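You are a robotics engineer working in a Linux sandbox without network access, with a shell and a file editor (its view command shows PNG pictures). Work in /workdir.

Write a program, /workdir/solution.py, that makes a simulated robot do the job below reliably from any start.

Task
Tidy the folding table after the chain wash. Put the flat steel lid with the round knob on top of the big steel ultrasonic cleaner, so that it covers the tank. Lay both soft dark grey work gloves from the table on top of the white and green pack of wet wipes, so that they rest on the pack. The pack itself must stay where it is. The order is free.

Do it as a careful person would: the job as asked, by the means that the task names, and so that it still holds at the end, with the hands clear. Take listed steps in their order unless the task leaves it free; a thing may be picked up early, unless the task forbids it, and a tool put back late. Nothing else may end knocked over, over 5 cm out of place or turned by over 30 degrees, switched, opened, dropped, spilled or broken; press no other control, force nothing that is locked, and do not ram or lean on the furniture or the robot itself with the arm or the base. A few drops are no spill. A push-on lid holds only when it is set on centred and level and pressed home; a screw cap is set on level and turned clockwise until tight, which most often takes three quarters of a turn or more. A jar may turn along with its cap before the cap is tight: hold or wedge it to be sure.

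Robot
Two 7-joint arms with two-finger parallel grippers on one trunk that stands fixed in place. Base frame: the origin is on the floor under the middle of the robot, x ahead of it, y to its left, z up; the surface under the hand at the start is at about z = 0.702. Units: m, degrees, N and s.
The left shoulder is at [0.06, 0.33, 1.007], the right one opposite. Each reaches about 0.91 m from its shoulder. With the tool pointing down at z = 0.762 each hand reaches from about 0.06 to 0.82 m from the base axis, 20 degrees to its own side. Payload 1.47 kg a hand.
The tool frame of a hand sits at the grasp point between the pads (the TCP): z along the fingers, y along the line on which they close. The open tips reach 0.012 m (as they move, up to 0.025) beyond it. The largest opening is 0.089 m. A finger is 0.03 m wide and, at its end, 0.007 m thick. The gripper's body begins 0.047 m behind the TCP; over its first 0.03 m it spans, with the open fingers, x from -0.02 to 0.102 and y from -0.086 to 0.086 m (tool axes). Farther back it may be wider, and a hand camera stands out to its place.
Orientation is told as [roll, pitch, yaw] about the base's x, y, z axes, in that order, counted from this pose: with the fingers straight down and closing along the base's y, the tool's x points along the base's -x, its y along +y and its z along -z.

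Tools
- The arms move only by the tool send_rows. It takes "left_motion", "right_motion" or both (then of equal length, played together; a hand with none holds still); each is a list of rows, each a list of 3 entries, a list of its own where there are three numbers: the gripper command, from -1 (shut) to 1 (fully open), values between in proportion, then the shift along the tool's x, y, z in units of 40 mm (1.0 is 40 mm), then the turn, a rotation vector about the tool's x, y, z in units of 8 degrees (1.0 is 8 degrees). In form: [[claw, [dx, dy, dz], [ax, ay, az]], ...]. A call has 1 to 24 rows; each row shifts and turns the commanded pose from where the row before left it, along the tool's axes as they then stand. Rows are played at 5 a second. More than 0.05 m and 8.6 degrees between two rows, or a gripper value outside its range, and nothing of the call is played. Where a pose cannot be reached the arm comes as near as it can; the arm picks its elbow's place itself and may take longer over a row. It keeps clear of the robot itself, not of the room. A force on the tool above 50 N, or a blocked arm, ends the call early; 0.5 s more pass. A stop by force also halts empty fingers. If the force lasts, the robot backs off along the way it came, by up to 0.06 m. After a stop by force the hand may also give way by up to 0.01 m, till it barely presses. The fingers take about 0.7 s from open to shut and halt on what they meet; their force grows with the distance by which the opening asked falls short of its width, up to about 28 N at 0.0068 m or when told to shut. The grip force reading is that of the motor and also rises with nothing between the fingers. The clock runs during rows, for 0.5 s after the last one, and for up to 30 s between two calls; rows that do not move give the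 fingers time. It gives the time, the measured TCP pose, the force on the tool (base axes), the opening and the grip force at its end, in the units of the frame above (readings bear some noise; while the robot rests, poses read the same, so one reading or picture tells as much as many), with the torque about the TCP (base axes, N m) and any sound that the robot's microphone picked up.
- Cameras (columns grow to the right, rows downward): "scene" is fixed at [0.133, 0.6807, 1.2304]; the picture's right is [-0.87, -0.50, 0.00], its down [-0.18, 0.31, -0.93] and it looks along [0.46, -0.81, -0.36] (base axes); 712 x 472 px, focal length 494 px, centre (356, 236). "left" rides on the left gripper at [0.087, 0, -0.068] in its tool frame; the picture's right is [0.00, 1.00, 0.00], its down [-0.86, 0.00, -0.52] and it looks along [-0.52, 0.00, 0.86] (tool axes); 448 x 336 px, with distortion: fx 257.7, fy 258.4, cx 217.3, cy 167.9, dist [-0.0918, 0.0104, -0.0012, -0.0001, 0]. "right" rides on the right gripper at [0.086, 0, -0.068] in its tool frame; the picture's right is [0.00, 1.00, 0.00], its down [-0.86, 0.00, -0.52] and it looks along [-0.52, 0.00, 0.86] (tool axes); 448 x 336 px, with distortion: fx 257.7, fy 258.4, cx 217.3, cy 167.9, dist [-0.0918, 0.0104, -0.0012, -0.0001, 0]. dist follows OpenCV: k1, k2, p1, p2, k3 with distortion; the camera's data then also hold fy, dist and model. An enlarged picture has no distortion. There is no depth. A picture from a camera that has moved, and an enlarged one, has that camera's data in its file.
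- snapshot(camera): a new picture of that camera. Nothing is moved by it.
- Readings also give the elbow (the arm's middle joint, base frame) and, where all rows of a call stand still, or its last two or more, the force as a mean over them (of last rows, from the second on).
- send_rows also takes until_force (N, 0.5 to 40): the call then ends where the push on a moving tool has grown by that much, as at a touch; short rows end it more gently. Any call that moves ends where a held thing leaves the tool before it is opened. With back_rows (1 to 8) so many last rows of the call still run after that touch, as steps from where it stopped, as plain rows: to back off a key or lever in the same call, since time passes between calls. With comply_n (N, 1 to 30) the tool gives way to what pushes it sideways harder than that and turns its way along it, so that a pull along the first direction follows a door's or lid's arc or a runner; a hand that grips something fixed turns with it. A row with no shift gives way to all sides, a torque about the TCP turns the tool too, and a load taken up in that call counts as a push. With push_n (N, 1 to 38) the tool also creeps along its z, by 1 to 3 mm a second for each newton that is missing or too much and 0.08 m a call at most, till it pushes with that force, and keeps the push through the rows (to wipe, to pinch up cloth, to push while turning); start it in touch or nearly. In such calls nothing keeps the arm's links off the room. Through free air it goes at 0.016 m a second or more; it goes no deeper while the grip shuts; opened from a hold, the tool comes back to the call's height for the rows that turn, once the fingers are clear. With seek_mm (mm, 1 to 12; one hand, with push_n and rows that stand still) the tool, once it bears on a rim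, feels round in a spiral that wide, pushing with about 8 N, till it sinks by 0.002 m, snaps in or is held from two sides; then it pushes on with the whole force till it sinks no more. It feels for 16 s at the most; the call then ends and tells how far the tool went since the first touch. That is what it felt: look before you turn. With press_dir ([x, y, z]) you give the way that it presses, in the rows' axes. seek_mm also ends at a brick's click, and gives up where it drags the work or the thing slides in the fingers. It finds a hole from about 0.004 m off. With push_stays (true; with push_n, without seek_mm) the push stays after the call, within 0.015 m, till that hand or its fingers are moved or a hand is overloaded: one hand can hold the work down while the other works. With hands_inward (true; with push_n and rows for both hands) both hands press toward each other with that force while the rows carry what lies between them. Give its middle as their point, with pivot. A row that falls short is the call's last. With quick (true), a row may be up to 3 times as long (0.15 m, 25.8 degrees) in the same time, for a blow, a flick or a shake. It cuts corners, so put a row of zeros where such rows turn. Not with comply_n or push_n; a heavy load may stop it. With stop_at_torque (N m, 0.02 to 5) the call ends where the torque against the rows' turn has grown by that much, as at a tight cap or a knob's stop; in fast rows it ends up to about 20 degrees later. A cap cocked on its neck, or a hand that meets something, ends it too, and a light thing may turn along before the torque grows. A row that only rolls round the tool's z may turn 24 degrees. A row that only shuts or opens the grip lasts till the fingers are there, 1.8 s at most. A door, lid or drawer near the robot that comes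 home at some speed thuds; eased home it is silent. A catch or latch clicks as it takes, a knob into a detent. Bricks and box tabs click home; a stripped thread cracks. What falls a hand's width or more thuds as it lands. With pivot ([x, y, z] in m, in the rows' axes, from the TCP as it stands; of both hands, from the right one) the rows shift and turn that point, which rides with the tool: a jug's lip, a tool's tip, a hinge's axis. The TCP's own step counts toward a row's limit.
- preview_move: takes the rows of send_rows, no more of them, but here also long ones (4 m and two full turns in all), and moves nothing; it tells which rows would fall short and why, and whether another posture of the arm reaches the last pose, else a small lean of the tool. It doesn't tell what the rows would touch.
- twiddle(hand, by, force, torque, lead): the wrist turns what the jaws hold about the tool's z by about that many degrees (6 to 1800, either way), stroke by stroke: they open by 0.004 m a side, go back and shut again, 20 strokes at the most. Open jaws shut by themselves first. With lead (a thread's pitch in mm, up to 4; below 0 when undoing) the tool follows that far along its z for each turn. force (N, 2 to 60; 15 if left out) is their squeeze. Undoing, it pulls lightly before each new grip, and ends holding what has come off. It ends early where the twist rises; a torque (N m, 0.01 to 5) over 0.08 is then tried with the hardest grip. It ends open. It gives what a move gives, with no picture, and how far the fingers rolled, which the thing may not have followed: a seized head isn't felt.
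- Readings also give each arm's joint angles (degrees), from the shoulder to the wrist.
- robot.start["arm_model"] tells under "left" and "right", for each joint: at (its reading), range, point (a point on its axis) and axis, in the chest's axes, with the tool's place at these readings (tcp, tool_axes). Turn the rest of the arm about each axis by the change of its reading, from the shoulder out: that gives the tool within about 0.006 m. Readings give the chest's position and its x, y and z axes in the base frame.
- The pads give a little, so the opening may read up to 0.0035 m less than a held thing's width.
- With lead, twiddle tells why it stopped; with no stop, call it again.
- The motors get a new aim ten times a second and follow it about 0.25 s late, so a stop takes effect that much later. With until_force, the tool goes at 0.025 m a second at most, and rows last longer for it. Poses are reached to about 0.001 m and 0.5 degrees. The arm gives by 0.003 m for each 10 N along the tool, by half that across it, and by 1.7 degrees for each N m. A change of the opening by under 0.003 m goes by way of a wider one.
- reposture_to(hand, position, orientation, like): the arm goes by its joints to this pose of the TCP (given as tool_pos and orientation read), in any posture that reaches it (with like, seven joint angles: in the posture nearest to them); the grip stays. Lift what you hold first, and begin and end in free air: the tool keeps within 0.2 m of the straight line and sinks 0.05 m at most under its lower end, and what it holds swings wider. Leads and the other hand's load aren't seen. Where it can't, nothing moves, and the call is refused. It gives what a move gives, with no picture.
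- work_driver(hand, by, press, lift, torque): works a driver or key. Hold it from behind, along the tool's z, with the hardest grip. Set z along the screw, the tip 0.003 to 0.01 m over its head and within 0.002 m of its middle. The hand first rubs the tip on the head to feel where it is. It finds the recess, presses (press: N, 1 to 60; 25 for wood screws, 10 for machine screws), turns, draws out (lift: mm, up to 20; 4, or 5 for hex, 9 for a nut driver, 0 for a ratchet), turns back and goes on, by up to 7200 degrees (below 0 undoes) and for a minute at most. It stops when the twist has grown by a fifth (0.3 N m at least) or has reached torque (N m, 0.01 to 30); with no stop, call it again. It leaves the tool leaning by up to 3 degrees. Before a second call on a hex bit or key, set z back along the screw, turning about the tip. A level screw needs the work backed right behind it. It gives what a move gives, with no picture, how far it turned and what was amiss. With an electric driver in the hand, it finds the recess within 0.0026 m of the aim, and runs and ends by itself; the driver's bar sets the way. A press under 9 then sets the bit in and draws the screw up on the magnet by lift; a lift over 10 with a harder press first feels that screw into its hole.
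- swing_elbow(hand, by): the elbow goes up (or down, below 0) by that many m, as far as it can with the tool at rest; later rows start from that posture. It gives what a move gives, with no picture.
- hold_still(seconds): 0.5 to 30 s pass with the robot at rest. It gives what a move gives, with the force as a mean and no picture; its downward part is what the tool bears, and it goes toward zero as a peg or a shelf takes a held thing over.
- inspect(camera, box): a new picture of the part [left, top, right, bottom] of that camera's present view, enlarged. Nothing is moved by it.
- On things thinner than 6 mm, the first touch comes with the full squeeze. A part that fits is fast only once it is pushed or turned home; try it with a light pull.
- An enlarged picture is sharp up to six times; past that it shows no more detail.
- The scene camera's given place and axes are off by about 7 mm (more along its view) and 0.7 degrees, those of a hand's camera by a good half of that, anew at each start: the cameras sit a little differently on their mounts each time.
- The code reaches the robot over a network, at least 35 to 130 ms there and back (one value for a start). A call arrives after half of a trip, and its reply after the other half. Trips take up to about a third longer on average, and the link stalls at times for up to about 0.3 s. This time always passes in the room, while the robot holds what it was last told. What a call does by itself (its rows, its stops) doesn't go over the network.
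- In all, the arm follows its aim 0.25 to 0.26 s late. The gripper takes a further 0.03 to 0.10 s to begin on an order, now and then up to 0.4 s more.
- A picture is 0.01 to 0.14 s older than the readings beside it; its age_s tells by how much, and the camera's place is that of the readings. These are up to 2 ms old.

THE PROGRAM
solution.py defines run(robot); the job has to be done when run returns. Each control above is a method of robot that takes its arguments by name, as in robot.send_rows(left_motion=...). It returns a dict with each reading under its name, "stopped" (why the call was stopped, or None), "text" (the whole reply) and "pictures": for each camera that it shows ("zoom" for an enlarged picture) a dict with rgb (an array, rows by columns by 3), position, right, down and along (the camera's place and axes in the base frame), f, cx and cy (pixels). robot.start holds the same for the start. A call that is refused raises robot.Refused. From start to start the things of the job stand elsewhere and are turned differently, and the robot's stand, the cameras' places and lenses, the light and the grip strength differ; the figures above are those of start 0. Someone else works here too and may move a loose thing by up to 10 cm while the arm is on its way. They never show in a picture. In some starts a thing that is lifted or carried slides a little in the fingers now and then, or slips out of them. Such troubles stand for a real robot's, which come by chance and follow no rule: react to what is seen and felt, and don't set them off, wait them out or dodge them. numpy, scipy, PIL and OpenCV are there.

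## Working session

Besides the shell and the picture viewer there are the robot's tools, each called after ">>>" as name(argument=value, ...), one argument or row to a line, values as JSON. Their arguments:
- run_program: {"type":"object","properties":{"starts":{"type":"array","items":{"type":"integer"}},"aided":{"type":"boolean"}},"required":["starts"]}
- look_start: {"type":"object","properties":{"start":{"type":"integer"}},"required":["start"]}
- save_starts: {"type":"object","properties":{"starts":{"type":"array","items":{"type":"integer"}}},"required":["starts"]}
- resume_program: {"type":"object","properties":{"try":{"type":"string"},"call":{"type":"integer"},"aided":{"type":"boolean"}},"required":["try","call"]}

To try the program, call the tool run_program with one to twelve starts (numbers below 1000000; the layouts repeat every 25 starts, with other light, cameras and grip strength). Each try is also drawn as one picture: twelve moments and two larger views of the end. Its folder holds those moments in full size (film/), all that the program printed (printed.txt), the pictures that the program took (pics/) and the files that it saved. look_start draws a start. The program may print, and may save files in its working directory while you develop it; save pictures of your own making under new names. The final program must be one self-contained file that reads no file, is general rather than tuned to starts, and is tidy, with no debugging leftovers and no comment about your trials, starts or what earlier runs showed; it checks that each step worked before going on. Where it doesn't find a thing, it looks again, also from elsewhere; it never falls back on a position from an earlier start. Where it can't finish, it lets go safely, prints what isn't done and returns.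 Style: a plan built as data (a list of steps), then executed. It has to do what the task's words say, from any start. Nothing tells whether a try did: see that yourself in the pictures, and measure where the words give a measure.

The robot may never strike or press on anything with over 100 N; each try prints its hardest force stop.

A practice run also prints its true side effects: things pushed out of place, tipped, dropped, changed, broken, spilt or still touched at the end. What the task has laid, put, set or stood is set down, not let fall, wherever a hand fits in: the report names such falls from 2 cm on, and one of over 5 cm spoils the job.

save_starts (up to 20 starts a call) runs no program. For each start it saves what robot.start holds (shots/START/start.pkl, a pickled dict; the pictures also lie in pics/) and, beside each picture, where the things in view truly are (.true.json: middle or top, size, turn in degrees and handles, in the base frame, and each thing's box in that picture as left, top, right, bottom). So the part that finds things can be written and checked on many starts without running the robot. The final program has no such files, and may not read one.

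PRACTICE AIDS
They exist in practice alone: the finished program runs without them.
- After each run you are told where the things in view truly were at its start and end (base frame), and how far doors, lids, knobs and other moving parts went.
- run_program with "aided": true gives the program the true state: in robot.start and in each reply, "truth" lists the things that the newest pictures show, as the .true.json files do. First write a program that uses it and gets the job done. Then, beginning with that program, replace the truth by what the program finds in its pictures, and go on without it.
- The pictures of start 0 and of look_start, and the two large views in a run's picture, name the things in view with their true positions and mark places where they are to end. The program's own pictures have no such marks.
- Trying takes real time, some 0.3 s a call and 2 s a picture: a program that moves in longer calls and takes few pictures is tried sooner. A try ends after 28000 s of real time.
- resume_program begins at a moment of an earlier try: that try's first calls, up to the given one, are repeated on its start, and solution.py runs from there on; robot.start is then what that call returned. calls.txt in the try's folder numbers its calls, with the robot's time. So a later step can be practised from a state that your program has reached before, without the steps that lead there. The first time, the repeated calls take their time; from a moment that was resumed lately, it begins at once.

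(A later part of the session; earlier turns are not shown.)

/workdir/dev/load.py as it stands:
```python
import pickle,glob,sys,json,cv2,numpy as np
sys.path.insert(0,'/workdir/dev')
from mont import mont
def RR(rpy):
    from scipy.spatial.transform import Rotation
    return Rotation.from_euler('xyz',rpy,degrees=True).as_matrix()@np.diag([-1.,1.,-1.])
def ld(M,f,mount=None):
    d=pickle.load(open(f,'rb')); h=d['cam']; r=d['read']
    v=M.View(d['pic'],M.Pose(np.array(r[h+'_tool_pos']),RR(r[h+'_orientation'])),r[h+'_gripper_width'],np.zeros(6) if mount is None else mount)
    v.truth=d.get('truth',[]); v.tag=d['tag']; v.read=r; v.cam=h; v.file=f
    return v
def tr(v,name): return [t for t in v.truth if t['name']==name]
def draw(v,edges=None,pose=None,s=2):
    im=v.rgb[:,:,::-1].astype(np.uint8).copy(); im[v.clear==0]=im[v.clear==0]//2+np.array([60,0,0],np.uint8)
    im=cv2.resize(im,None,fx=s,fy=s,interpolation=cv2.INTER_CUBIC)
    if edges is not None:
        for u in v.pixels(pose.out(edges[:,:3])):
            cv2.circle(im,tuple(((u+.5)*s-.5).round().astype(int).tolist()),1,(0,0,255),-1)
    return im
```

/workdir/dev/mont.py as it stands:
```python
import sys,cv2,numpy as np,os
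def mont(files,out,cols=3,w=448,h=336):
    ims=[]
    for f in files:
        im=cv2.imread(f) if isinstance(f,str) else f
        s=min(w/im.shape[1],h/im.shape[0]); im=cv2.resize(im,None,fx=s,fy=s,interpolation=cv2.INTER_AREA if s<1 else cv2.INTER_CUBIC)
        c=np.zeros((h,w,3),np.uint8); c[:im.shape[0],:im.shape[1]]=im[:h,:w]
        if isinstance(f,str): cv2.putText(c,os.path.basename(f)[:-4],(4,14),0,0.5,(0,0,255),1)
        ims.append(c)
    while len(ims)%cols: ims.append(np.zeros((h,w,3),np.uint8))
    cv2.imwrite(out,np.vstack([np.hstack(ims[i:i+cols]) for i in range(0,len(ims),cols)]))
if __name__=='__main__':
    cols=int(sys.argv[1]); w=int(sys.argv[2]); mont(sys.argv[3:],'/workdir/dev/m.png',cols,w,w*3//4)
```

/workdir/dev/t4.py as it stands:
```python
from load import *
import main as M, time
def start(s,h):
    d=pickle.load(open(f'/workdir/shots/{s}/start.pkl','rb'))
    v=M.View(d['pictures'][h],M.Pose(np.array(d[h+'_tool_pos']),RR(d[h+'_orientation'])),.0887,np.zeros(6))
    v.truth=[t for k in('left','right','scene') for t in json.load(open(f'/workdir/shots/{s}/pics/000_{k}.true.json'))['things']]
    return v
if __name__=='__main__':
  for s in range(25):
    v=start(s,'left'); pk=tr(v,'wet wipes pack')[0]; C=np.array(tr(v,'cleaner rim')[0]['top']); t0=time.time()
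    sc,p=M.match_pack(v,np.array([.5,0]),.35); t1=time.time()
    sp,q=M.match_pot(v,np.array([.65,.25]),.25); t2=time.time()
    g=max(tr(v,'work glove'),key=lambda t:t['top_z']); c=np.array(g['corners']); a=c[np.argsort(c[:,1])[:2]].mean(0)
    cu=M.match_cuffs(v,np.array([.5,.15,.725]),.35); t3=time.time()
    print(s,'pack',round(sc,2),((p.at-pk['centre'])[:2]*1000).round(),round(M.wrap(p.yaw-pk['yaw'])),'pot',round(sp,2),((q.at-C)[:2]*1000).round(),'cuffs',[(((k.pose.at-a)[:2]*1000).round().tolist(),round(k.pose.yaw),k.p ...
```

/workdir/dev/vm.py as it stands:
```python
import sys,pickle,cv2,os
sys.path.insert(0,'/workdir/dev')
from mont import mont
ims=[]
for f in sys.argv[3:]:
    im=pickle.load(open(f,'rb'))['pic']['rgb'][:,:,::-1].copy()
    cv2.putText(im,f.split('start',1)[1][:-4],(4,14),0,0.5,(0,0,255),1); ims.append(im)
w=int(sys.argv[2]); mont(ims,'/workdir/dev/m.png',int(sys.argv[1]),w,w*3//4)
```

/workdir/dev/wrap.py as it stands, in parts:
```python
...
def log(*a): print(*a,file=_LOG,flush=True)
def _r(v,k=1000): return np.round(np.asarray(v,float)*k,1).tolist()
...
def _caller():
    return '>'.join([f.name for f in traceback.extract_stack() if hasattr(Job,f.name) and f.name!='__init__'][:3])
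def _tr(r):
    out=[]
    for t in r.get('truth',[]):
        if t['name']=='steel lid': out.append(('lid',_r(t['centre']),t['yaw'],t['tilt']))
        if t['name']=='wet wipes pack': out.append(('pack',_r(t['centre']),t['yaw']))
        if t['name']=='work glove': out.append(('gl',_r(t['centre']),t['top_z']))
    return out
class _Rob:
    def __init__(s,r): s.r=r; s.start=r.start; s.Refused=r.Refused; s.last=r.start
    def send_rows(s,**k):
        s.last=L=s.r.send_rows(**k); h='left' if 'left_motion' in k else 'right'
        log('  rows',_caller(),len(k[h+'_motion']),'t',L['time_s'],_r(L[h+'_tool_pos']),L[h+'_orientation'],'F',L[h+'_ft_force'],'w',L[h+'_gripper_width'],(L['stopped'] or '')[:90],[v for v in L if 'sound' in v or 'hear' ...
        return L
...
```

```bash
cd /workdir/dev && sed -i 's/k.printed/k.lettering/' t4.py && python t4.py | cut -c1-170
```

```text
0 pack 0.87 [-6.  4.] -1 pot 0.65 [-68. 271.] cuffs [([-10.0, 2.0], 74, 572)] [0.9 0.  0.3]
1 pack 0.9 [-9. -4.] 0 pot 0.69 [-70. 265.] cuffs [([-11.0, -5.0], 76, 494)] [0.9 0.  0.3]
2 pack 0.87 [-5.  0.] -2 pot 0.64 [-68. 267.] cuffs [([-9.0, -2.0], 79, 0)] [0.9 0.  0.3]
3 pack 0.87 [5. 9.] 1 pot 0.64 [-64. 275.] cuffs [([-4.0, 4.0], 76, 576)] [0.8 0.  0.3]
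4 pack 0.9 [3. 9.] -2 pot 0.4 [-74. 273.] cuffs [([-5.0, 3.0], 76, 733)] [0.9 0.  0.3]
5 pack 0.91 [-5.  3.] 1 pot 0.51 [-66. 265.] cuffs [([-15.0, 1.0], 73, 630)] [0.9 0.  0.2]
6 pack 0.9 [8. 0.] 0 pot 0.68 [-60. 267.] cuffs [([-0.0, -6.0], 76, 493)] [0.9 0.  0.2]
7 pack 0.86 [-6. -6.] -1 pot 0.6 [-68. 267.] cuffs [([-9.0, -5.0], 79, 823)] [0.7 0.  0.3]
8 pack 0.9 [-2.  4.] 1 pot 0.6 [-70. 273.] cuffs [([-8.0, 1.0], 76, 584)] [1.2 0.  0.3]
9 pack 0.92 [-7.  5.] 0 pot 0.48 [-74. 269.] cuffs [([-15.0, -0.0], 74, 338)] [1.1 0.  0.3]
10 pack 0.85 [-1.  0.] 0 pot 0.68 [-68. 267.] cuffs [([-7.0, -2.0], -101, 0)] [1.2 0.  0.4]
11 pack 0.8 [-4. 10.] 0 pot 0.64 [-70. 273.] cuffs [([-10.0, 4.0], 75, 462)] [1.2 0.  0.3]
12 pack 0.86 [3. 0.] -1 pot 0.59 [-70. 267.] cuffs [([-5.0, -4.0], -101, 0)] [0.9 0.  0.3]
13 pack 0.91 [5. 8.] 1 pot 0.57 [-68. 271.] cuffs [([-6.0, 3.0], 72, 251)] [1.  0.  0.3]
14 pack 0.84 [ 1. -2.] -1 pot 0.68 [-70. 265.] cuffs [([-10.0, -4.0], 71, 181)] [1.  0.  0.3]
15 pack 0.87 [-5.  0.] 1 pot 0.66 [-70. 269.] cuffs [([-11.0, -0.0], 77, 517)] [1.1 0.  0.3]
16 pack 0.91 [-3.  2.] 1 pot 0.62 [-74. 273.] cuffs [([-11.0, 2.0], 78, 702)] [1.  0.  0.2]
17 pack 0.89 [-5.  3.] 1 pot 0.43 [-68. 269.] cuffs [([-9.0, -1.0], 77, 426), ([132.0, 50.0], -136, 0)] [0.8 0.  0.5]
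18 pack 0.82 [5. 5.] 0 pot 0.64 [-70. 269.] cuffs [([-6.0, 1.0], 75, 394)] [0.7 0.  0.3]
19 pack 0.88 [-8. 15.] 1 pot 0.64 [-74. 279.] cuffs [([-12.0, 11.0], 75, 332)] [0.9 0.  0.3]
20 pack 0.93 [3. 4.] -1 pot 0.68 [-64. 269.] cuffs [([-3.0, -0.0], 79, 0)] [0.9 0.  0.3]
21 pack 0.74 [-1.  2.] 0 pot 0.27 [-64. 271.] cuffs [([96.0, 165.0], 134, 552), ([-10.0, 2.0], 71, 221)] [0.9 0.  0.6]
22 pack 0.91 [6. 0.] -1 pot 0.63 [-60. 267.] cuffs [([1.0, -1.0], 74, 311)] [0.7 0.  0.2]
23 pack 0.86 [0. 0.] 2 pot 0.66 [-66. 267.] cuffs [([-6.0, -4.0], 77, 623)] [0.8 0.  0.2]
24 pack 0.89 [-7.  0.] 0 pot 0.56 [-72. 269.] cuffs [([-13.0, -1.0], 76, 646)] [0.7 0.  0.2]
```

>>> run_program(
  starts=[0],
  aided=true,
)

```text
start 0: the program ran to its end; ended at 419 s after 260 calls; force stops 0; side effects: none; picture: runs/012_start0/film.png
truly, at the start (base frame, m): steel lid middle [0.658, -0.299, 0.716], turned -90.0 degrees; cleaner rim top [0.768, -0.011, 0.964], turned -88.0 degrees; work glove middle [0.556, 0.254, 0.726]; wet wipes pack middle [0.558, 0.006, 0.744], turned 100.0 degrees; work glove middle [0.551, 0.262, 0.71]; wipes flap middle [0.546, 0.012, 0.791], turned to -0.0 degrees (shut 0.0, open 150.0)
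truly, at the end (base frame, m): steel lid middle [0.667, -0.3, 0.716], turned -91.0 degrees; work glove middle [0.512, 0.288, 0.725]; wet wipes pack middle [0.558, 0.006, 0.744], turned 100.0 degrees; work glove middle [0.547, 0.287, 0.71]
truly, parts that move: wipes flap turns from 0 (shut) to 150 (open) degrees: -0 at the start, -0 to -0 on the way, -0 at the end; drain valve turns from 0 (shut) to 90 (open) degrees: -0 at the start, -0 to -0 on the way, 0 at the end; time button slides from 0 (shut) to 2 (open) mm: -0 at the start, -0 to -0 on the way, -0 at the end; run button slides from 0 (shut) to 2 (open) mm: -0 at the start, -0 to -0 on the way, -0 at the end; fifteen chain link turns from 0 (shut) to 80 (open) degrees: -0 at the start, -0 to -0 on the way, -0 at the end; thirteen chain link turns from 0 (shut) to 80 (open) degrees: -0 at the start, -0 to -0 on the way, -0 at the end; twenty-three chain link turns from 0 (shut) to 80 (open) degrees: 0 at the start, 0 to 0 on the way, 0 at the end; five chain link turns from 0 (shut) to 80 (open) degrees: -0 at the start, -0 to -0 on the way, -0 at the end
put the lid on the cleaner: the knob is not between the fingers
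put the lid on the cleaner: there is no clear way for the right hand
put the lid on the cleaner: there is no clear way for the right hand
put the lid on the cleaner: there is no clear way for the right hand
put the lid on the cleaner: there is no clear way for the right hand
put the lid on the cleaner: there is no clear way for the right hand
put the lid on the cleaner: there is no clear way for the right hand
lay the first glove on the pack: the cuff is not between the fingers
lay the first glove on the pack: there is no clear way for the left hand
lay the first glove on the pack: the cuff is not between the fingers
lay the first glove on the pack: the views of the glove do not agree
lay the first glove on the pack: the views of the glove do not agree
lay the first glove on the pack: the views of the glove do not agree
lay the second glove on the pack: the views of the glove do not agree
lay the second glove on the pack: the views of the glove do not agree
lay the second glove on the pack: the views of the glove do not agree
lay the second glove on the pack: the views of the glove do not agree
lay the second glove on the pack: the views of the glove do not agree
lay the second glove on the pack: the views of the glove do not agree
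Not done: put the lid on the cleaner; lay the first glove on the pack; lay the second glove on the pack
```

```bash
cd /workdir/runs/012_start0 && cut -c1-250 log.txt | head -64; echo ...; grep -n "STEP\|TROUBLE" log.txt | cut -c1-200 | sed -n 20,70p
```

```text
  pic 1 find_pack>search [('lid', [658.0, -299.0, 716.0], -90.0, 0), ('gl', [556.0, 254.0, 726.0], 0.737), ('pack', [558.0, 6.0, 744.0], 100.0), ('gl', [551.0, 262.0, 710.0], 0.72)]
STEP find_pack pack=([552.6, 11.1, 792.0], 99.0, 0.0)
  rows park>travel 24 t 6.4 [330.3, 383.4, 1136.6] [0.1, 14.0, 166.1] F [-0.5, 0.1, -0.1] w 0.0887  [] [('lid', [658.0, -299.0, 716.0], -90.0, 0), ('gl', [556.0, 254.0, 726.0], 0.737), ('pack', [558.0, 6.0, 744.0], 100.0), ('gl', [551.0, 262.0, 710.0
  rows park>travel 2 t 7.5 [331.1, 400.0, 1129.3] [0.1, 14.7, -179.9] F [-0.7, 0.1, -1.5] w 0.0887  [] [('lid', [658.0, -299.0, 716.0], -90.0, 0), ('gl', [556.0, 254.0, 726.0], 0.737), ('pack', [558.0, 6.0, 744.0], 100.0), ('gl', [551.0, 262.0, 710.0
  pic 2 calibrate_right_camera>search [('lid', [658.0, -299.0, 716.0], -90.0, 0), ('gl', [556.0, 254.0, 726.0], 0.737), ('pack', [558.0, 6.0, 744.0], 100.0), ('gl', [551.0, 262.0, 710.0], 0.72)]
  rows calibrate_right_camera>look_at>travel 9 t 11.0 [630.4, -274.6, 1037.9] [-0.2, 5.1, -50.0] F [-0.6, 1.3, 1.1] w 0.0887  [] [('lid', [658.0, -299.0, 716.0], -90.0, 0), ('gl', [556.0, 254.0, 726.0], 0.737), ('pack', [558.0, 6.0, 744.0], 100.0), (
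  pic 3 calibrate_right_camera>look_at [('lid', [658.0, -299.0, 716.0], -90.0, 0), ('gl', [556.0, 254.0, 726.0], 0.737), ('pack', [558.0, 6.0, 744.0], 100.0), ('gl', [551.0, 262.0, 710.0], 0.72)]
  rows calibrate_right_camera>look_at>travel 12 t 14.1 [636.9, -316.4, 1037.3] [-0.2, 15.3, -130.0] F [0.7, 0.3, 0.1] w 0.0887  [] [('lid', [658.0, -299.0, 716.0], -90.0, 0), ('gl', [556.0, 254.0, 726.0], 0.737), ('pack', [558.0, 6.0, 744.0], 100.0),
  pic 4 calibrate_right_camera>look_at [('lid', [658.0, -299.0, 716.0], -90.0, 0), ('gl', [556.0, 254.0, 726.0], 0.737), ('pack', [558.0, 6.0, 744.0], 100.0), ('gl', [551.0, 262.0, 710.0], 0.72)]
  rows calibrate_right_camera>look_at>travel 12 t 17.3 [560.9, -246.9, 1021.9] [0.2, 30.6, 150.0] F [-0.4, 0.0, 0.5] w 0.0887  [] [('lid', [658.0, -299.0, 716.0], -90.0, 0), ('gl', [556.0, 254.0, 726.0], 0.737), ('pack', [558.0, 6.0, 744.0], 100.0), 
  pic 5 calibrate_right_camera>look_at [('lid', [658.0, -299.0, 716.0], -90.0, 0), ('gl', [556.0, 254.0, 726.0], 0.737), ('pack', [558.0, 6.0, 744.0], 100.0), ('gl', [551.0, 262.0, 710.0], 0.72)]
STEP calibrate_right_camera [0.0, 0.0, 0.0, 0.0, 0.0, 0.0] [0.7, 3.0, 0.4, -4.3, 0.0, -0.1]
  pic 6 find_cleaner>search [('lid', [658.0, -299.0, 716.0], -90.0, 0), ('gl', [556.0, 254.0, 726.0], 0.737), ('pack', [558.0, 6.0, 744.0], 100.0), ('gl', [551.0, 262.0, 710.0], 0.72)]
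  rows find_cleaner>search>look_at 9 t 21.4 [540.7, -0.5, 1276.4] [-0.4, 41.5, 179.8] F [0.0, -0.2, 0.4] w 0.0887  [] [('lid', [658.0, -299.0, 716.0], -90.0, 0), ('gl', [556.0, 254.0, 726.0], 0.737), ('pack', [558.0, 6.0, 744.0], 100.0), ('gl', [551.
  pic 7 find_cleaner>search>look_at [('lid', [658.0, -299.0, 716.0], -90.0, 0), ('gl', [556.0, 254.0, 726.0], 0.737), ('pack', [558.0, 6.0, 744.0], 100.0), ('gl', [551.0, 262.0, 710.0], 0.72)]
  rows find_cleaner>view_of_tank>look_at 5 t 24.0 [640.4, -45.4, 1145.4] [0.4, 42.4, -165.1] F [1.1, -0.8, 0.8] w 0.0887  [] [('lid', [658.0, -299.0, 716.0], -90.0, 0), ('gl', [556.0, 254.0, 726.0], 0.737), ('pack', [558.0, 6.0, 744.0], 100.0), ('gl'
  pic 8 find_cleaner>view_of_tank>look_at [('lid', [658.0, -299.0, 716.0], -90.0, 0), ('gl', [556.0, 254.0, 726.0], 0.737), ('pack', [558.0, 6.0, 744.0], 100.0), ('gl', [551.0, 262.0, 710.0], 0.72)]
STEP find_cleaner rim=([767.0, -12.0, 964.0], 91.7, 0.0)
  pic 9 find_lid>search [('lid', [658.0, -299.0, 716.0], -90.0, 0), ('gl', [556.0, 254.0, 726.0], 0.737), ('pack', [558.0, 6.0, 744.0], 100.0), ('gl', [551.0, 262.0, 710.0], 0.72)]
  rows find_lid>search>look_at 7 t 33.0 [596.6, -300.0, 1064.1] [0.1, 21.8, -179.5] F [-0.4, 0.1, -0.3] w 0.0887  [] [('lid', [658.0, -299.0, 716.0], -90.0, 0), ('gl', [556.0, 254.0, 726.0], 0.737), ('pack', [558.0, 6.0, 744.0], 100.0), ('gl', [551.0
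  pic 10 find_lid>search>look_at [('lid', [658.0, -299.0, 716.0], -90.0, 0), ('gl', [556.0, 254.0, 726.0], 0.737), ('pack', [558.0, 6.0, 744.0], 100.0), ('gl', [551.0, 262.0, 710.0], 0.72)]
  rows find_lid>look_at>travel 2 t 35.1 [600.9, -300.0, 997.9] [0.1, 20.9, 179.9] F [-0.7, -0.1, 0.5] w 0.0887  [] [('lid', [658.0, -299.0, 716.0], -90.0, 0), ('gl', [556.0, 254.0, 726.0], 0.737), ('pack', [558.0, 6.0, 744.0], 100.0), ('gl', [551.0, 
  pic 11 find_lid>look_at [('lid', [658.0, -299.0, 716.0], -90.0, 0), ('gl', [556.0, 254.0, 726.0], 0.737), ('pack', [558.0, 6.0, 744.0], 100.0), ('gl', [551.0, 262.0, 710.0], 0.72)]
STEP find_lid lid=([657.4, -299.9, 710.8], -0.2, 0.5)
STEP choose_knob_grip [([-2.6, 3.1, 28.0], -50.0, 30.0), ([767.0, -12.0, 965.0], 91.7, 0.0)]
  rows grasp_lid>travel 8 t 38.1 [654.1, -296.1, 798.6] [0.6, 29.9, 129.8] F [-1.1, 0.1, -0.1] w 0.0547  [] [('lid', [658.0, -299.0, 716.0], -90.0, 0), ('gl', [556.0, 254.0, 726.0], 0.737), ('pack', [558.0, 6.0, 744.0], 100.0), ('gl', [551.0, 262.0, 
  pic 12 grasp_lid [('lid', [658.0, -299.0, 716.0], -90.0, 0), ('gl', [556.0, 254.0, 726.0], 0.737), ('pack', [558.0, 6.0, 744.0], 100.0), ('gl', [551.0, 262.0, 710.0], 0.72)]
  rows grasp_lid 2 t 39.4 [655.2, -295.6, 773.2] [0.1, 30.4, 130.2] F [0.3, 0.7, -0.7] w 0.0547  [] [('lid', [658.0, -299.0, 716.0], -90.0, 0), ('gl', [556.0, 254.0, 726.0], 0.737), ('pack', [558.0, 6.0, 744.0], 100.0), ('gl', [551.0, 262.0, 710.0], 
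  rows grasp_lid 12 t 42.4 [655.3, -295.0, 740.1] [0.4, 30.4, 130.0] F [0.1, 0.2, -0.6] w 0.0547  [] [('lid', [658.0, -299.0, 716.0], -90.0, 0), ('gl', [556.0, 254.0, 726.0], 0.737), ('pack', [558.0, 6.0, 744.0], 100.0), ('gl', [551.0, 262.0, 710.0],
  pic 13 grasp_lid [('lid', [658.0, -299.0, 716.0], -90.0, 0), ('gl', [556.0, 254.0, 726.0], 0.737), ('pack', [558.0, 6.0, 744.0], 100.0), ('gl', [551.0, 262.0, 710.0], 0.72)]
  rows grasp_lid 4 t 44.6 [655.5, -294.6, 741.7] [0.3, 30.4, 130.0] F [-1.0, 1.4, 4.6] w 0.0237  [] [('lid', [659.0, -299.0, 716.0], -90.0, 0), ('gl', [556.0, 254.0, 726.0], 0.737), ('pack', [558.0, 6.0, 744.0], 100.0), ('gl', [551.0, 262.0, 710.0], 
STEP grasp_lid lid=([657.8, -299.6, 711.7], -0.2, 0.4)
  rows carry_lid 7 t 46.6 [656.0, -295.5, 865.2] [0.4, 30.4, 130.0] F [-0.1, -0.2, 0.0] w 0.0002  [] [('lid', [658.0, -301.0, 716.0], -90.0, 0), ('gl', [556.0, 254.0, 726.0], 0.737), ('pack', [558.0, 6.0, 744.0], 100.0), ('gl', [551.0, 262.0, 710.0],
TROUBLE carry_lid the knob is not between the fingers
  rows recover 4 t 50.7 [656.0, -295.7, 864.7] [0.5, 30.4, 130.0] F [-0.3, -0.5, 0.5] w 0.0556  [] [('lid', [658.0, -301.0, 716.0], -90.0, 0), ('gl', [556.0, 254.0, 726.0], 0.737), ('pack', [558.0, 6.0, 744.0], 100.0), ('gl', [551.0, 262.0, 710.0], 0
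  rows recover 6 t 52.5 [655.4, -296.2, 984.9] [0.4, 30.4, 130.1] F [0.2, 0.1, 0.5] w 0.0556  [] [('lid', [658.0, -301.0, 716.0], -90.0, 0), ('gl', [556.0, 254.0, 726.0], 0.737), ('pack', [558.0, 6.0, 744.0], 100.0), ('gl', [551.0, 262.0, 710.0], 0.7
STEP recover
  pic 14 find_lid>search [('lid', [658.0, -301.0, 716.0], -90.0, 0), ('gl', [556.0, 254.0, 726.0], 0.737), ('pack', [558.0, 6.0, 744.0], 100.0), ('gl', [551.0, 262.0, 710.0], 0.72)]
  rows find_lid>look_at>travel 8 t 56.0 [600.7, -300.6, 997.4] [0.0, 20.9, 179.9] F [0.2, 0.6, 0.9] w 0.0886  [] [('lid', [658.0, -301.0, 716.0], -90.0, 0), ('gl', [556.0, 254.0, 726.0], 0.737), ('pack', [558.0, 6.0, 744.0], 100.0), ('gl', [551.0, 26
  pic 15 find_lid>look_at [('lid', [658.0, -301.0, 716.0], -90.0, 0), ('gl', [556.0, 254.0, 726.0], 0.737), ('pack', [558.0, 6.0, 744.0], 100.0), ('gl', [551.0, 262.0, 710.0], 0.72)]
STEP find_lid lid=([657.1, -301.0, 711.2], -0.5, 0.6)
STEP choose_knob_grip [([-2.6, 3.1, 28.0], -50.0, 30.0), ([767.0, -12.0, 965.0], 91.7, 0.0)]
  rows grasp_lid>travel 8 t 59.8 [652.7, -298.1, 799.7] [0.7, 30.3, 130.1] F [0.4, 0.5, 1.4] w 0.0548  [] [('lid', [658.0, -301.0, 716.0], -90.0, 0), ('gl', [556.0, 254.0, 726.0], 0.737), ('pack', [558.0, 6.0, 744.0], 100.0), ('gl', [551.0, 262.0, 71
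  pic 16 grasp_lid [('lid', [658.0, -301.0, 716.0], -90.0, 0), ('gl', [556.0, 254.0, 726.0], 0.737), ('pack', [558.0, 6.0, 744.0], 100.0), ('gl', [551.0, 262.0, 710.0], 0.72)]
  rows grasp_lid 2 t 61.9 [656.7, -296.0, 774.7] [0.0, 30.4, 129.2] F [0.1, 0.1, -0.3] w 0.0548  [] [('lid', [658.0, -301.0, 716.0], -90.0, 0), ('gl', [556.0, 254.0, 726.0], 0.737), ('pack', [558.0, 6.0, 744.0], 100.0), ('gl', [551.0, 262.0, 710.0], 
  rows grasp_lid 12 t 64.8 [656.0, -297.0, 740.0] [0.5, 30.4, 129.8] F [-0.5, 0.2, 0.7] w 0.0548  [] [('lid', [658.0, -301.0, 716.0], -90.0, 0), ('gl', [556.0, 254.0, 726.0], 0.737), ('pack', [558.0, 6.0, 744.0], 100.0), ('gl', [551.0, 262.0, 710.0],
  pic 17 grasp_lid [('lid', [658.0, -301.0, 716.0], -90.0, 0), ('gl', [556.0, 254.0, 726.0], 0.737), ('pack', [558.0, 6.0, 744.0], 100.0), ('gl', [551.0, 262.0, 710.0], 0.72)]
  rows grasp_lid 4 t 67.0 [656.2, -296.6, 742.0] [0.4, 30.3, 129.7] F [1.3, 0.0, 2.6] w 0.0237  [] [('lid', [659.0, -300.0, 716.0], -90.0, 0), ('gl', [556.0, 254.0, 726.0], 0.737), ('pack', [558.0, 6.0, 744.0], 100.0), ('gl', [551.0, 262.0, 710.0], 0
STEP grasp_lid lid=([657.7, -300.7, 711.9], -0.4, 0.5)
  rows carry_lid 7 t 69.0 [655.8, -297.0, 864.2] [0.9, 30.2, 130.0] F [0.0, -0.3, -3.1] w 0.0237  [] [('lid', [658.0, -301.0, 838.0], -90.0, 0), ('gl', [556.0, 254.0, 726.0], 0.737), ('pack', [558.0, 6.0, 744.0], 100.0), ('gl', [551.0, 262.0, 710.0],
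  pic 18 carry_lid>place_for_hand [('lid', [658.0, -301.0, 838.0], -90.0, 0), ('gl', [556.0, 254.0, 726.0], 0.737), ('pack', [558.0, 6.0, 744.0], 100.0), ('gl', [551.0, 262.0, 710.0], 0.72)]
TROUBLE carry_lid there is no clear way for the right hand
  rows recover>travel 1 t 72.3 [656.8, -296.4, 863.2] [0.3, 30.3, 129.7] F [0.3, 0.2, -3.1] w 0.0237  [] [('lid', [660.0, -300.0, 837.0], -90.0, 0), ('gl', [556.0, 254.0, 726.0], 0.737), ('pack', [558.0, 6.0, 744.0], 100.0), ('gl', [551.0, 262.0, 710
  rows recover 5 t 74.1 [656.1, -296.6, 772.3] [0.3, 30.3, 129.6] F [0.0, -0.7, -2.7] w 0.0237  [] [('lid', [659.0, -300.0, 746.0], -90.0, 0), ('gl', [556.0, 254.0, 726.0], 0.737), ('pack', [558.0, 6.0, 744.0], 100.0), ('gl', [551.0, 262.0, 710.0], 0
  rows recover 11 t 77.2 [656.6, -296.6, 744.9] [0.3, 30.3, 129.7] F [-0.1, 0.6, -2.1] w 0.024 stopped in row 11 (right hand): the force on the tool changed by as much as was asked; the [] [('lid', [659.0, -300.0, 716.0], -91.0, 0), ('gl', [556.0, 25
  rows recover 4 t 79.0 [656.1, -297.2, 745.0] [0.3, 30.3, 129.7] F [-0.2, 0.0, 0.6] w 0.0551  [] [('lid', [659.0, -300.0, 716.0], -91.0, 0), ('gl', [556.0, 254.0, 726.0], 0.737), ('pack', [558.0, 6.0, 744.0], 100.0), ('gl', [551.0, 262.0, 710.0], 0.
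  rows recover 6 t 80.8 [655.5, -295.8, 864.7] [0.2, 30.3, 129.7] F [-0.4, 0.4, -0.1] w 0.0551  [] [('lid', [659.0, -300.0, 716.0], -91.0, 0), ('gl', [556.0, 254.0, 726.0], 0.737), ('pack', [558.0, 6.0, 744.0], 100.0), ('gl', [551.0, 262.0, 710.0], 0
STEP recover
  pic 19 find_lid>search [('lid', [659.0, -300.0, 716.0], -91.0, 0), ('gl', [556.0, 254.0, 726.0], 0.737), ('pack', [558.0, 6.0, 744.0], 100.0), ('gl', [551.0, 262.0, 710.0], 0.72)]
  rows find_lid>look_at>travel 8 t 84.1 [601.1, -300.8, 997.7] [0.2, 21.1, -179.7] F [-0.5, -0.1, -0.1] w 0.0888  [] [('lid', [659.0, -300.0, 716.0], -91.0, 0), ('gl', [556.0, 254.0, 726.0], 0.737), ('pack', [558.0, 6.0, 744.0], 100.0), ('gl', [551.0
  pic 20 find_lid>look_at [('lid', [659.0, -300.0, 716.0], -91.0, 0), ('gl', [556.0, 254.0, 726.0], 0.737), ('pack', [558.0, 6.0, 744.0], 100.0), ('gl', [551.0, 262.0, 710.0], 0.72)]
STEP find_lid lid=([658.4, -300.2, 711.4], -0.9, 0.7)
STEP choose_knob_grip [([-2.6, 3.1, 28.0], -50.0, 30.0), ([767.0, -12.0, 965.0], 91.7, 0.0)]
  rows grasp_lid>travel 8 t 87.0 [657.6, -297.1, 799.2] [0.4, 30.5, 128.8] F [-0.1, -0.3, 0.6] w 0.0547  [] [('lid', [659.0, -300.0, 716.0], -91.0, 0), ('gl', [556.0, 254.0, 726.0], 0.737), ('pack', [558.0, 6.0, 744.0], 100.0), ('gl', [551.0, 262.0, 
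...
84:STEP choose_knob_grip [([-2.6, 3.1, 28.0], -50.0, 30.0), ([767.0, -12.0, 965.0], 91.7, 0.0)]
91:STEP grasp_lid lid=([660.0, -300.2, 711.8], -0.7, 0.4)
94:TROUBLE carry_lid there is no clear way for the right hand
100:STEP recover
104:STEP find_lid lid=([661.4, -299.7, 711.4], -1.0, 0.8)
105:STEP choose_knob_grip [([-2.6, 3.1, 28.0], -50.0, 30.0), ([767.0, -12.0, 965.0], 91.7, 0.0)]
112:STEP grasp_lid lid=([662.0, -299.7, 711.8], -0.9, 0.7)
115:TROUBLE carry_lid there is no clear way for the right hand
121:STEP recover
125:STEP find_lid lid=([663.7, -299.5, 711.2], -1.3, 0.3)
126:STEP choose_knob_grip [([-2.6, 3.1, 28.0], -50.0, 30.0), ([767.0, -12.0, 965.0], 91.7, 0.0)]
133:STEP grasp_lid lid=([664.5, -299.7, 711.6], -1.3, 0.3)
136:TROUBLE carry_lid there is no clear way for the right hand
142:STEP recover
146:STEP find_lid lid=([665.0, -298.7, 711.2], -1.1, 0.4)
147:STEP choose_knob_grip [([-2.6, 3.1, 28.0], -50.0, 30.0), ([767.0, -12.0, 965.0], 91.7, 0.0)]
154:STEP grasp_lid lid=([666.1, -298.5, 712.0], -1.1, 0.3)
157:TROUBLE carry_lid there is no clear way for the right hand
163:STEP recover
169:STEP calibrate_left_camera [-1.2, -0.8, 0.6, 2.8, -3.8, 1.7] [0.7, 3.0, 0.4, -4.3, 0.0, -0.1]
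175:STEP find_pot pot=([703.6, 258.3, 812.0], 0.0, 0.0)
178:STEP count_gloves pack=([557.6, 7.1, 792.0], 99.0, 0.0) []
186:STEP find_glove cuff=([543.2, 149.4, 734.9], 81.1, 0.0)
187:STEP choose_cuff_grip [([547.3, 175.8, 742.7], 81.1, 10.0), np.float64(0.007433023847142806)]
192:TROUBLE grasp_glove the cuff is not between the fingers
195:STEP recover
198:STEP count_gloves pack=([556.6, 6.1, 792.0], 99.0, 0.0) []
204:STEP find_glove cuff=([494.0, 169.4, 733.0], 61.6, 0.0)
205:STEP choose_cuff_grip [([507.8, 195.0, 739.1], 66.6, 0.0), np.float64(0.01412471501805806)]
211:STEP grasp_glove
212:STEP choose_bed [([505.6, 86.2, 827.0], -76.2, 15.0)]
213:TROUBLE lay_glove there is no clear way for the left hand
219:STEP recover
222:STEP count_gloves pack=([555.6, 5.1, 792.0], 99.0, 0.0) []
228:STEP find_glove cuff=([529.5, 171.2, 734.0], 85.0, 0.0)
229:STEP choose_cuff_grip [([531.4, 196.7, 742.5], 80.0, 15.0), np.float64(0.012521633258543894)]
234:TROUBLE grasp_glove the cuff is not between the fingers
237:STEP recover
240:STEP count_gloves pack=([557.6, 7.1, 792.0], 99.0, 0.0) []
246:TROUBLE find_glove the views of the glove do not agree
248:STEP recover
251:STEP count_gloves pack=([556.6, 6.1, 792.0], 99.0, 0.0) []
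257:TROUBLE find_glove the views of the glove do not agree
259:STEP recover
262:STEP count_gloves pack=([555.6, 5.1, 792.0], 99.0, 0.0) []
268:TROUBLE find_glove the views of the glove do not agree
270:STEP recover
276:TROUBLE find_glove the views of the glove do not agree
278:STEP recover
284:TROUBLE find_glove the views of the glove do not agree
286:STEP recover
```

```bash
cd /workdir/dev && python - <<'E'
s=open('wrap.py').read()
s=s.replace("    return out\nclass _Rob","    new=[o for o in out if o not in _T.get('last',[])]; _T['last']=(_T.get('last',[]) if not new else [])+out\n    return new or ''\nclass _Rob")
s=s.replace("[v for v in L if 'sound' in v or 'hear' in v],","*[L[v] for v in L if 'sound' in v or 'hear' in v],")
s=s.replace("_r(t['centre'])","[round(x*1000) for x in t['centre']]").replace("log('  rows',_caller(),","log(' ',_caller(),")
open('wrap.py','w').write(s)
E
cd /workdir/runs/012_start0; sed -n '186,196p;204,220p;228,236p' log.txt | sed -E "s/\[\] \[\('lid'[^)]*\), //; s/\('pack'[^)]*\), //" | cut -c1-220; ls v*glove* | tr '\n' ' '; python /workdir/dev/vm.py 4 400 $(ls v*glove* v*pot* v*left* | head -20 | sed 's#^#/workdir/runs/012_start0/#')
```

```text
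STEP find_glove cuff=([543.2, 149.4, 734.9], 81.1, 0.0)
STEP choose_cuff_grip [([547.3, 175.8, 742.7], 81.1, 10.0), np.float64(0.007433023847142806)]
  rows grasp_glove>travel 4 t 250.2 [548.2, 176.9, 782.8] [-0.2, 9.9, -98.9] F [0.0, 0.5, 0.6] w 0.0859  ('gl', [556.0, 254.0, 726.0], 0.737), ('gl', [551.0, 262.0, 710.0], 0.72)]
  rows grasp_glove 14 t 253.6 [547.0, 176.2, 742.5] [-0.2, 9.9, -98.9] F [-0.2, 1.2, 0.5] w 0.0859  ('gl', [556.0, 254.0, 726.0], 0.737), ('gl', [551.0, 262.0, 710.0], 0.72)]
  pic 54 grasp_glove [('lid', [667.0, -300.0, 716.0], -91.0, 0), ('gl', [556.0, 254.0, 726.0], 0.737), ('gl', [551.0, 262.0, 710.0], 0.72)]
  rows grasp_glove 11 t 261.9 [510.3, 179.3, 756.5] [0.1, 10.1, -98.9] F [0.5, -1.4, 3.5] w 0.0011  ('gl', [537.0, 254.0, 740.0], 0.774), ('gl', [536.0, 268.0, 709.0], 0.72)]
TROUBLE grasp_glove the cuff is not between the fingers
  rows recover 4 t 266.4 [510.1, 179.3, 756.1] [-0.1, 10.3, -98.9] F [0.1, 0.4, 0.0] w 0.0869  ('gl', [541.0, 264.0, 726.0], 0.737), ('gl', [533.0, 277.0, 710.0], 0.72)]
  rows recover 6 t 268.2 [509.4, 180.5, 874.0] [0.0, 10.3, -98.9] F [-1.0, 0.4, -1.1] w 0.0864  ('gl', [541.0, 264.0, 726.0], 0.737), ('gl', [533.0, 277.0, 710.0], 0.72)]
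STEP recover
  rows count_gloves>look_at>travel 12 t 271.2 [502.3, 7.2, 1027.4] [0.0, 20.8, 179.9] F [0.1, -0.1, -0.2] w 0.0865  ('gl', [541.0, 264.0, 726.0], 0.737), ('gl', [533.0, 277.0, 710.0], 0.72)]
STEP find_glove cuff=([494.0, 169.4, 733.0], 61.6, 0.0)
STEP choose_cuff_grip [([507.8, 195.0, 739.1], 66.6, 0.0), np.float64(0.01412471501805806)]
  rows grasp_glove>travel 4 t 278.5 [507.7, 194.8, 778.1] [-0.3, 0.4, -113.6] F [0.3, -0.4, -0.7] w 0.0869  ('gl', [541.0, 264.0, 726.0], 0.737), ('gl', [533.0, 277.0, 710.0], 0.72)]
  rows grasp_glove 14 t 281.9 [507.1, 195.7, 739.2] [0.2, 0.1, -113.6] F [-0.4, -0.4, -0.8] w 0.0869  ('gl', [541.0, 264.0, 726.0], 0.737), ('gl', [533.0, 277.0, 710.0], 0.72)]
  pic 59 grasp_glove [('lid', [667.0, -300.0, 716.0], -91.0, 0), ('gl', [541.0, 264.0, 726.0], 0.737), ('gl', [533.0, 277.0, 710.0], 0.72)]
  rows grasp_glove 11 t 289.9 [474.4, 209.8, 754.1] [0.5, -0.2, -113.1] F [-1.2, -1.4, 8.9] w 0.0042  ('gl', [514.0, 274.0, 743.0], 0.789), ('gl', [519.0, 288.0, 709.0], 0.72)]
  rows grasp_glove 4 t 291.5 [473.9, 211.0, 830.2] [0.2, -0.2, -113.2] F [-0.2, -0.6, -0.7] w 0.0031  ('gl', [509.0, 283.0, 771.0], 0.824), ('gl', [514.0, 290.0, 710.0], 0.72)]
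STEP grasp_glove
STEP choose_bed [([505.6, 86.2, 827.0], -76.2, 15.0)]
TROUBLE lay_glove there is no clear way for the left hand
  rows recover>travel 2 t 294.8 [475.0, 210.0, 873.9] [0.4, -0.2, -113.2] F [-1.1, -0.8, 0.4] w 0.0031  ('gl', [511.0, 281.0, 814.0], 0.868), ('gl', [514.0, 290.0, 710.0], 0.72)]
  rows recover 5 t 296.4 [474.1, 208.4, 784.9] [0.3, -0.2, -113.2] F [-0.2, -0.4, 0.5] w 0.0038  ('gl', [512.0, 283.0, 747.0], 0.788), ('gl', [528.0, 289.0, 710.0], 0.721)]
  rows recover 11 t 299.2 [474.3, 209.6, 753.7] [0.7, -0.1, -113.2] F [-0.4, 0.7, 1.0] w 0.0033  ('gl', [524.0, 280.0, 729.0], 0.746), ('gl', [546.0, 283.0, 710.0], 0.72)]
  rows recover 4 t 301.2 [474.2, 209.7, 753.7] [0.7, -0.1, -113.1] F [0.0, -0.4, -0.1] w 0.0856  ('gl', [535.0, 276.0, 726.0], 0.737), ('gl', [556.0, 284.0, 710.0], 0.72)]
  rows recover 6 t 303.0 [474.5, 210.1, 873.2] [0.8, -0.1, -113.1] F [-0.6, -0.1, -0.6] w 0.0856  ('gl', [535.0, 276.0, 726.0], 0.737), ('gl', [556.0, 284.0, 710.0], 0.72)]
STEP recover
  rows count_gloves>look_at>travel 11 t 305.8 [500.0, 5.3, 1028.3] [-0.1, 21.1, 179.7] F [0.3, 0.3, -0.8] w 0.0889  ('gl', [535.0, 276.0, 726.0], 0.737), ('gl', [556.0, 284.0, 710.0], 0.72)]
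STEP find_glove cuff=([529.5, 171.2, 734.0], 85.0, 0.0)
STEP choose_cuff_grip [([531.4, 196.7, 742.5], 80.0, 15.0), np.float64(0.012521633258543894)]
  rows grasp_glove>travel 4 t 315.2 [531.2, 198.2, 782.5] [-0.3, 14.8, -100.3] F [-0.2, -0.2, -0.5] w 0.0858  ('gl', [535.0, 276.0, 726.0], 0.737), ('gl', [556.0, 284.0, 710.0], 0.72)]
  rows grasp_glove 14 t 318.6 [530.3, 197.2, 742.9] [0.0, 15.2, -100.2] F [-0.8, -0.3, -0.3] w 0.0858  ('gl', [535.0, 276.0, 726.0], 0.737), ('gl', [556.0, 284.0, 710.0], 0.72)]
  pic 64 grasp_glove [('lid', [667.0, -300.0, 716.0], -91.0, 0), ('gl', [535.0, 276.0, 726.0], 0.737), ('gl', [556.0, 284.0, 710.0], 0.72)]
  rows grasp_glove 11 t 322.4 [493.2, 199.5, 754.8] [0.2, 15.2, -100.0] F [-1.0, -0.2, 3.0] w 0.0001  ('gl', [496.0, 280.0, 730.0], 0.762), ('gl', [546.0, 288.0, 711.0], 0.725)]
TROUBLE grasp_glove the cuff is not between the fingers
  rows recover 4 t 326.5 [494.2, 200.4, 754.1] [0.2, 15.2, -99.7] F [0.2, 0.7, -0.3] w 0.0865  ('gl', [512.0, 288.0, 725.0], 0.741), ('gl', [547.0, 287.0, 710.0], 0.72)]
  rows recover 6 t 328.3 [494.0, 200.1, 873.5] [0.3, 15.1, -99.7] F [-0.6, 0.6, 0.1] w 0.0865  ('gl', [512.0, 288.0, 725.0], 0.741), ('gl', [547.0, 287.0, 710.0], 0.72)]
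v49_count_gloves.pkl v50_find_glove.pkl v51_find_glove.pkl v52_find_glove.pkl v53_find_glove.pkl v54_grasp_glove.pkl v55_count_gloves.pkl v56_find_glove.pkl v57_find_glove.pkl v58_find_glove.pkl v59_grasp_glove.pkl v60_count_gloves.pkl v61_find_glove.pkl v62_find_glove.pkl v63_find_glove.pkl v64_grasp_glove.pkl v65_count_gloves.pkl v66_find_glove.pkl v67_find_glove.pkl v68_find_glove.pkl v69_count_gloves.pkl v70_find_glove.pkl v71_find_glove.pkl v72_find_glove.pkl v73_count_gloves.pkl v74_find_glove.pkl v75_find_glove.pkl v76_find_glove.pkl v77_find_glove.pkl v78_find_glove.pkl v79_find_glove.pkl v80_find_glove.pkl v81_find_glove.pkl v82_find_glove.pkl v83_find_glove.pkl v84_find_glove.pkl v85_find_glove.pkl v86_find_glove.pkl v87_find_glove.pkl v88_find_glove.pkl v89_find_glove.pkl v90_find_glove.pkl v91_find_glove.pkl v92_find_glove.pkl v93_find_glove.pkl v94_find_glove.pkl 
```

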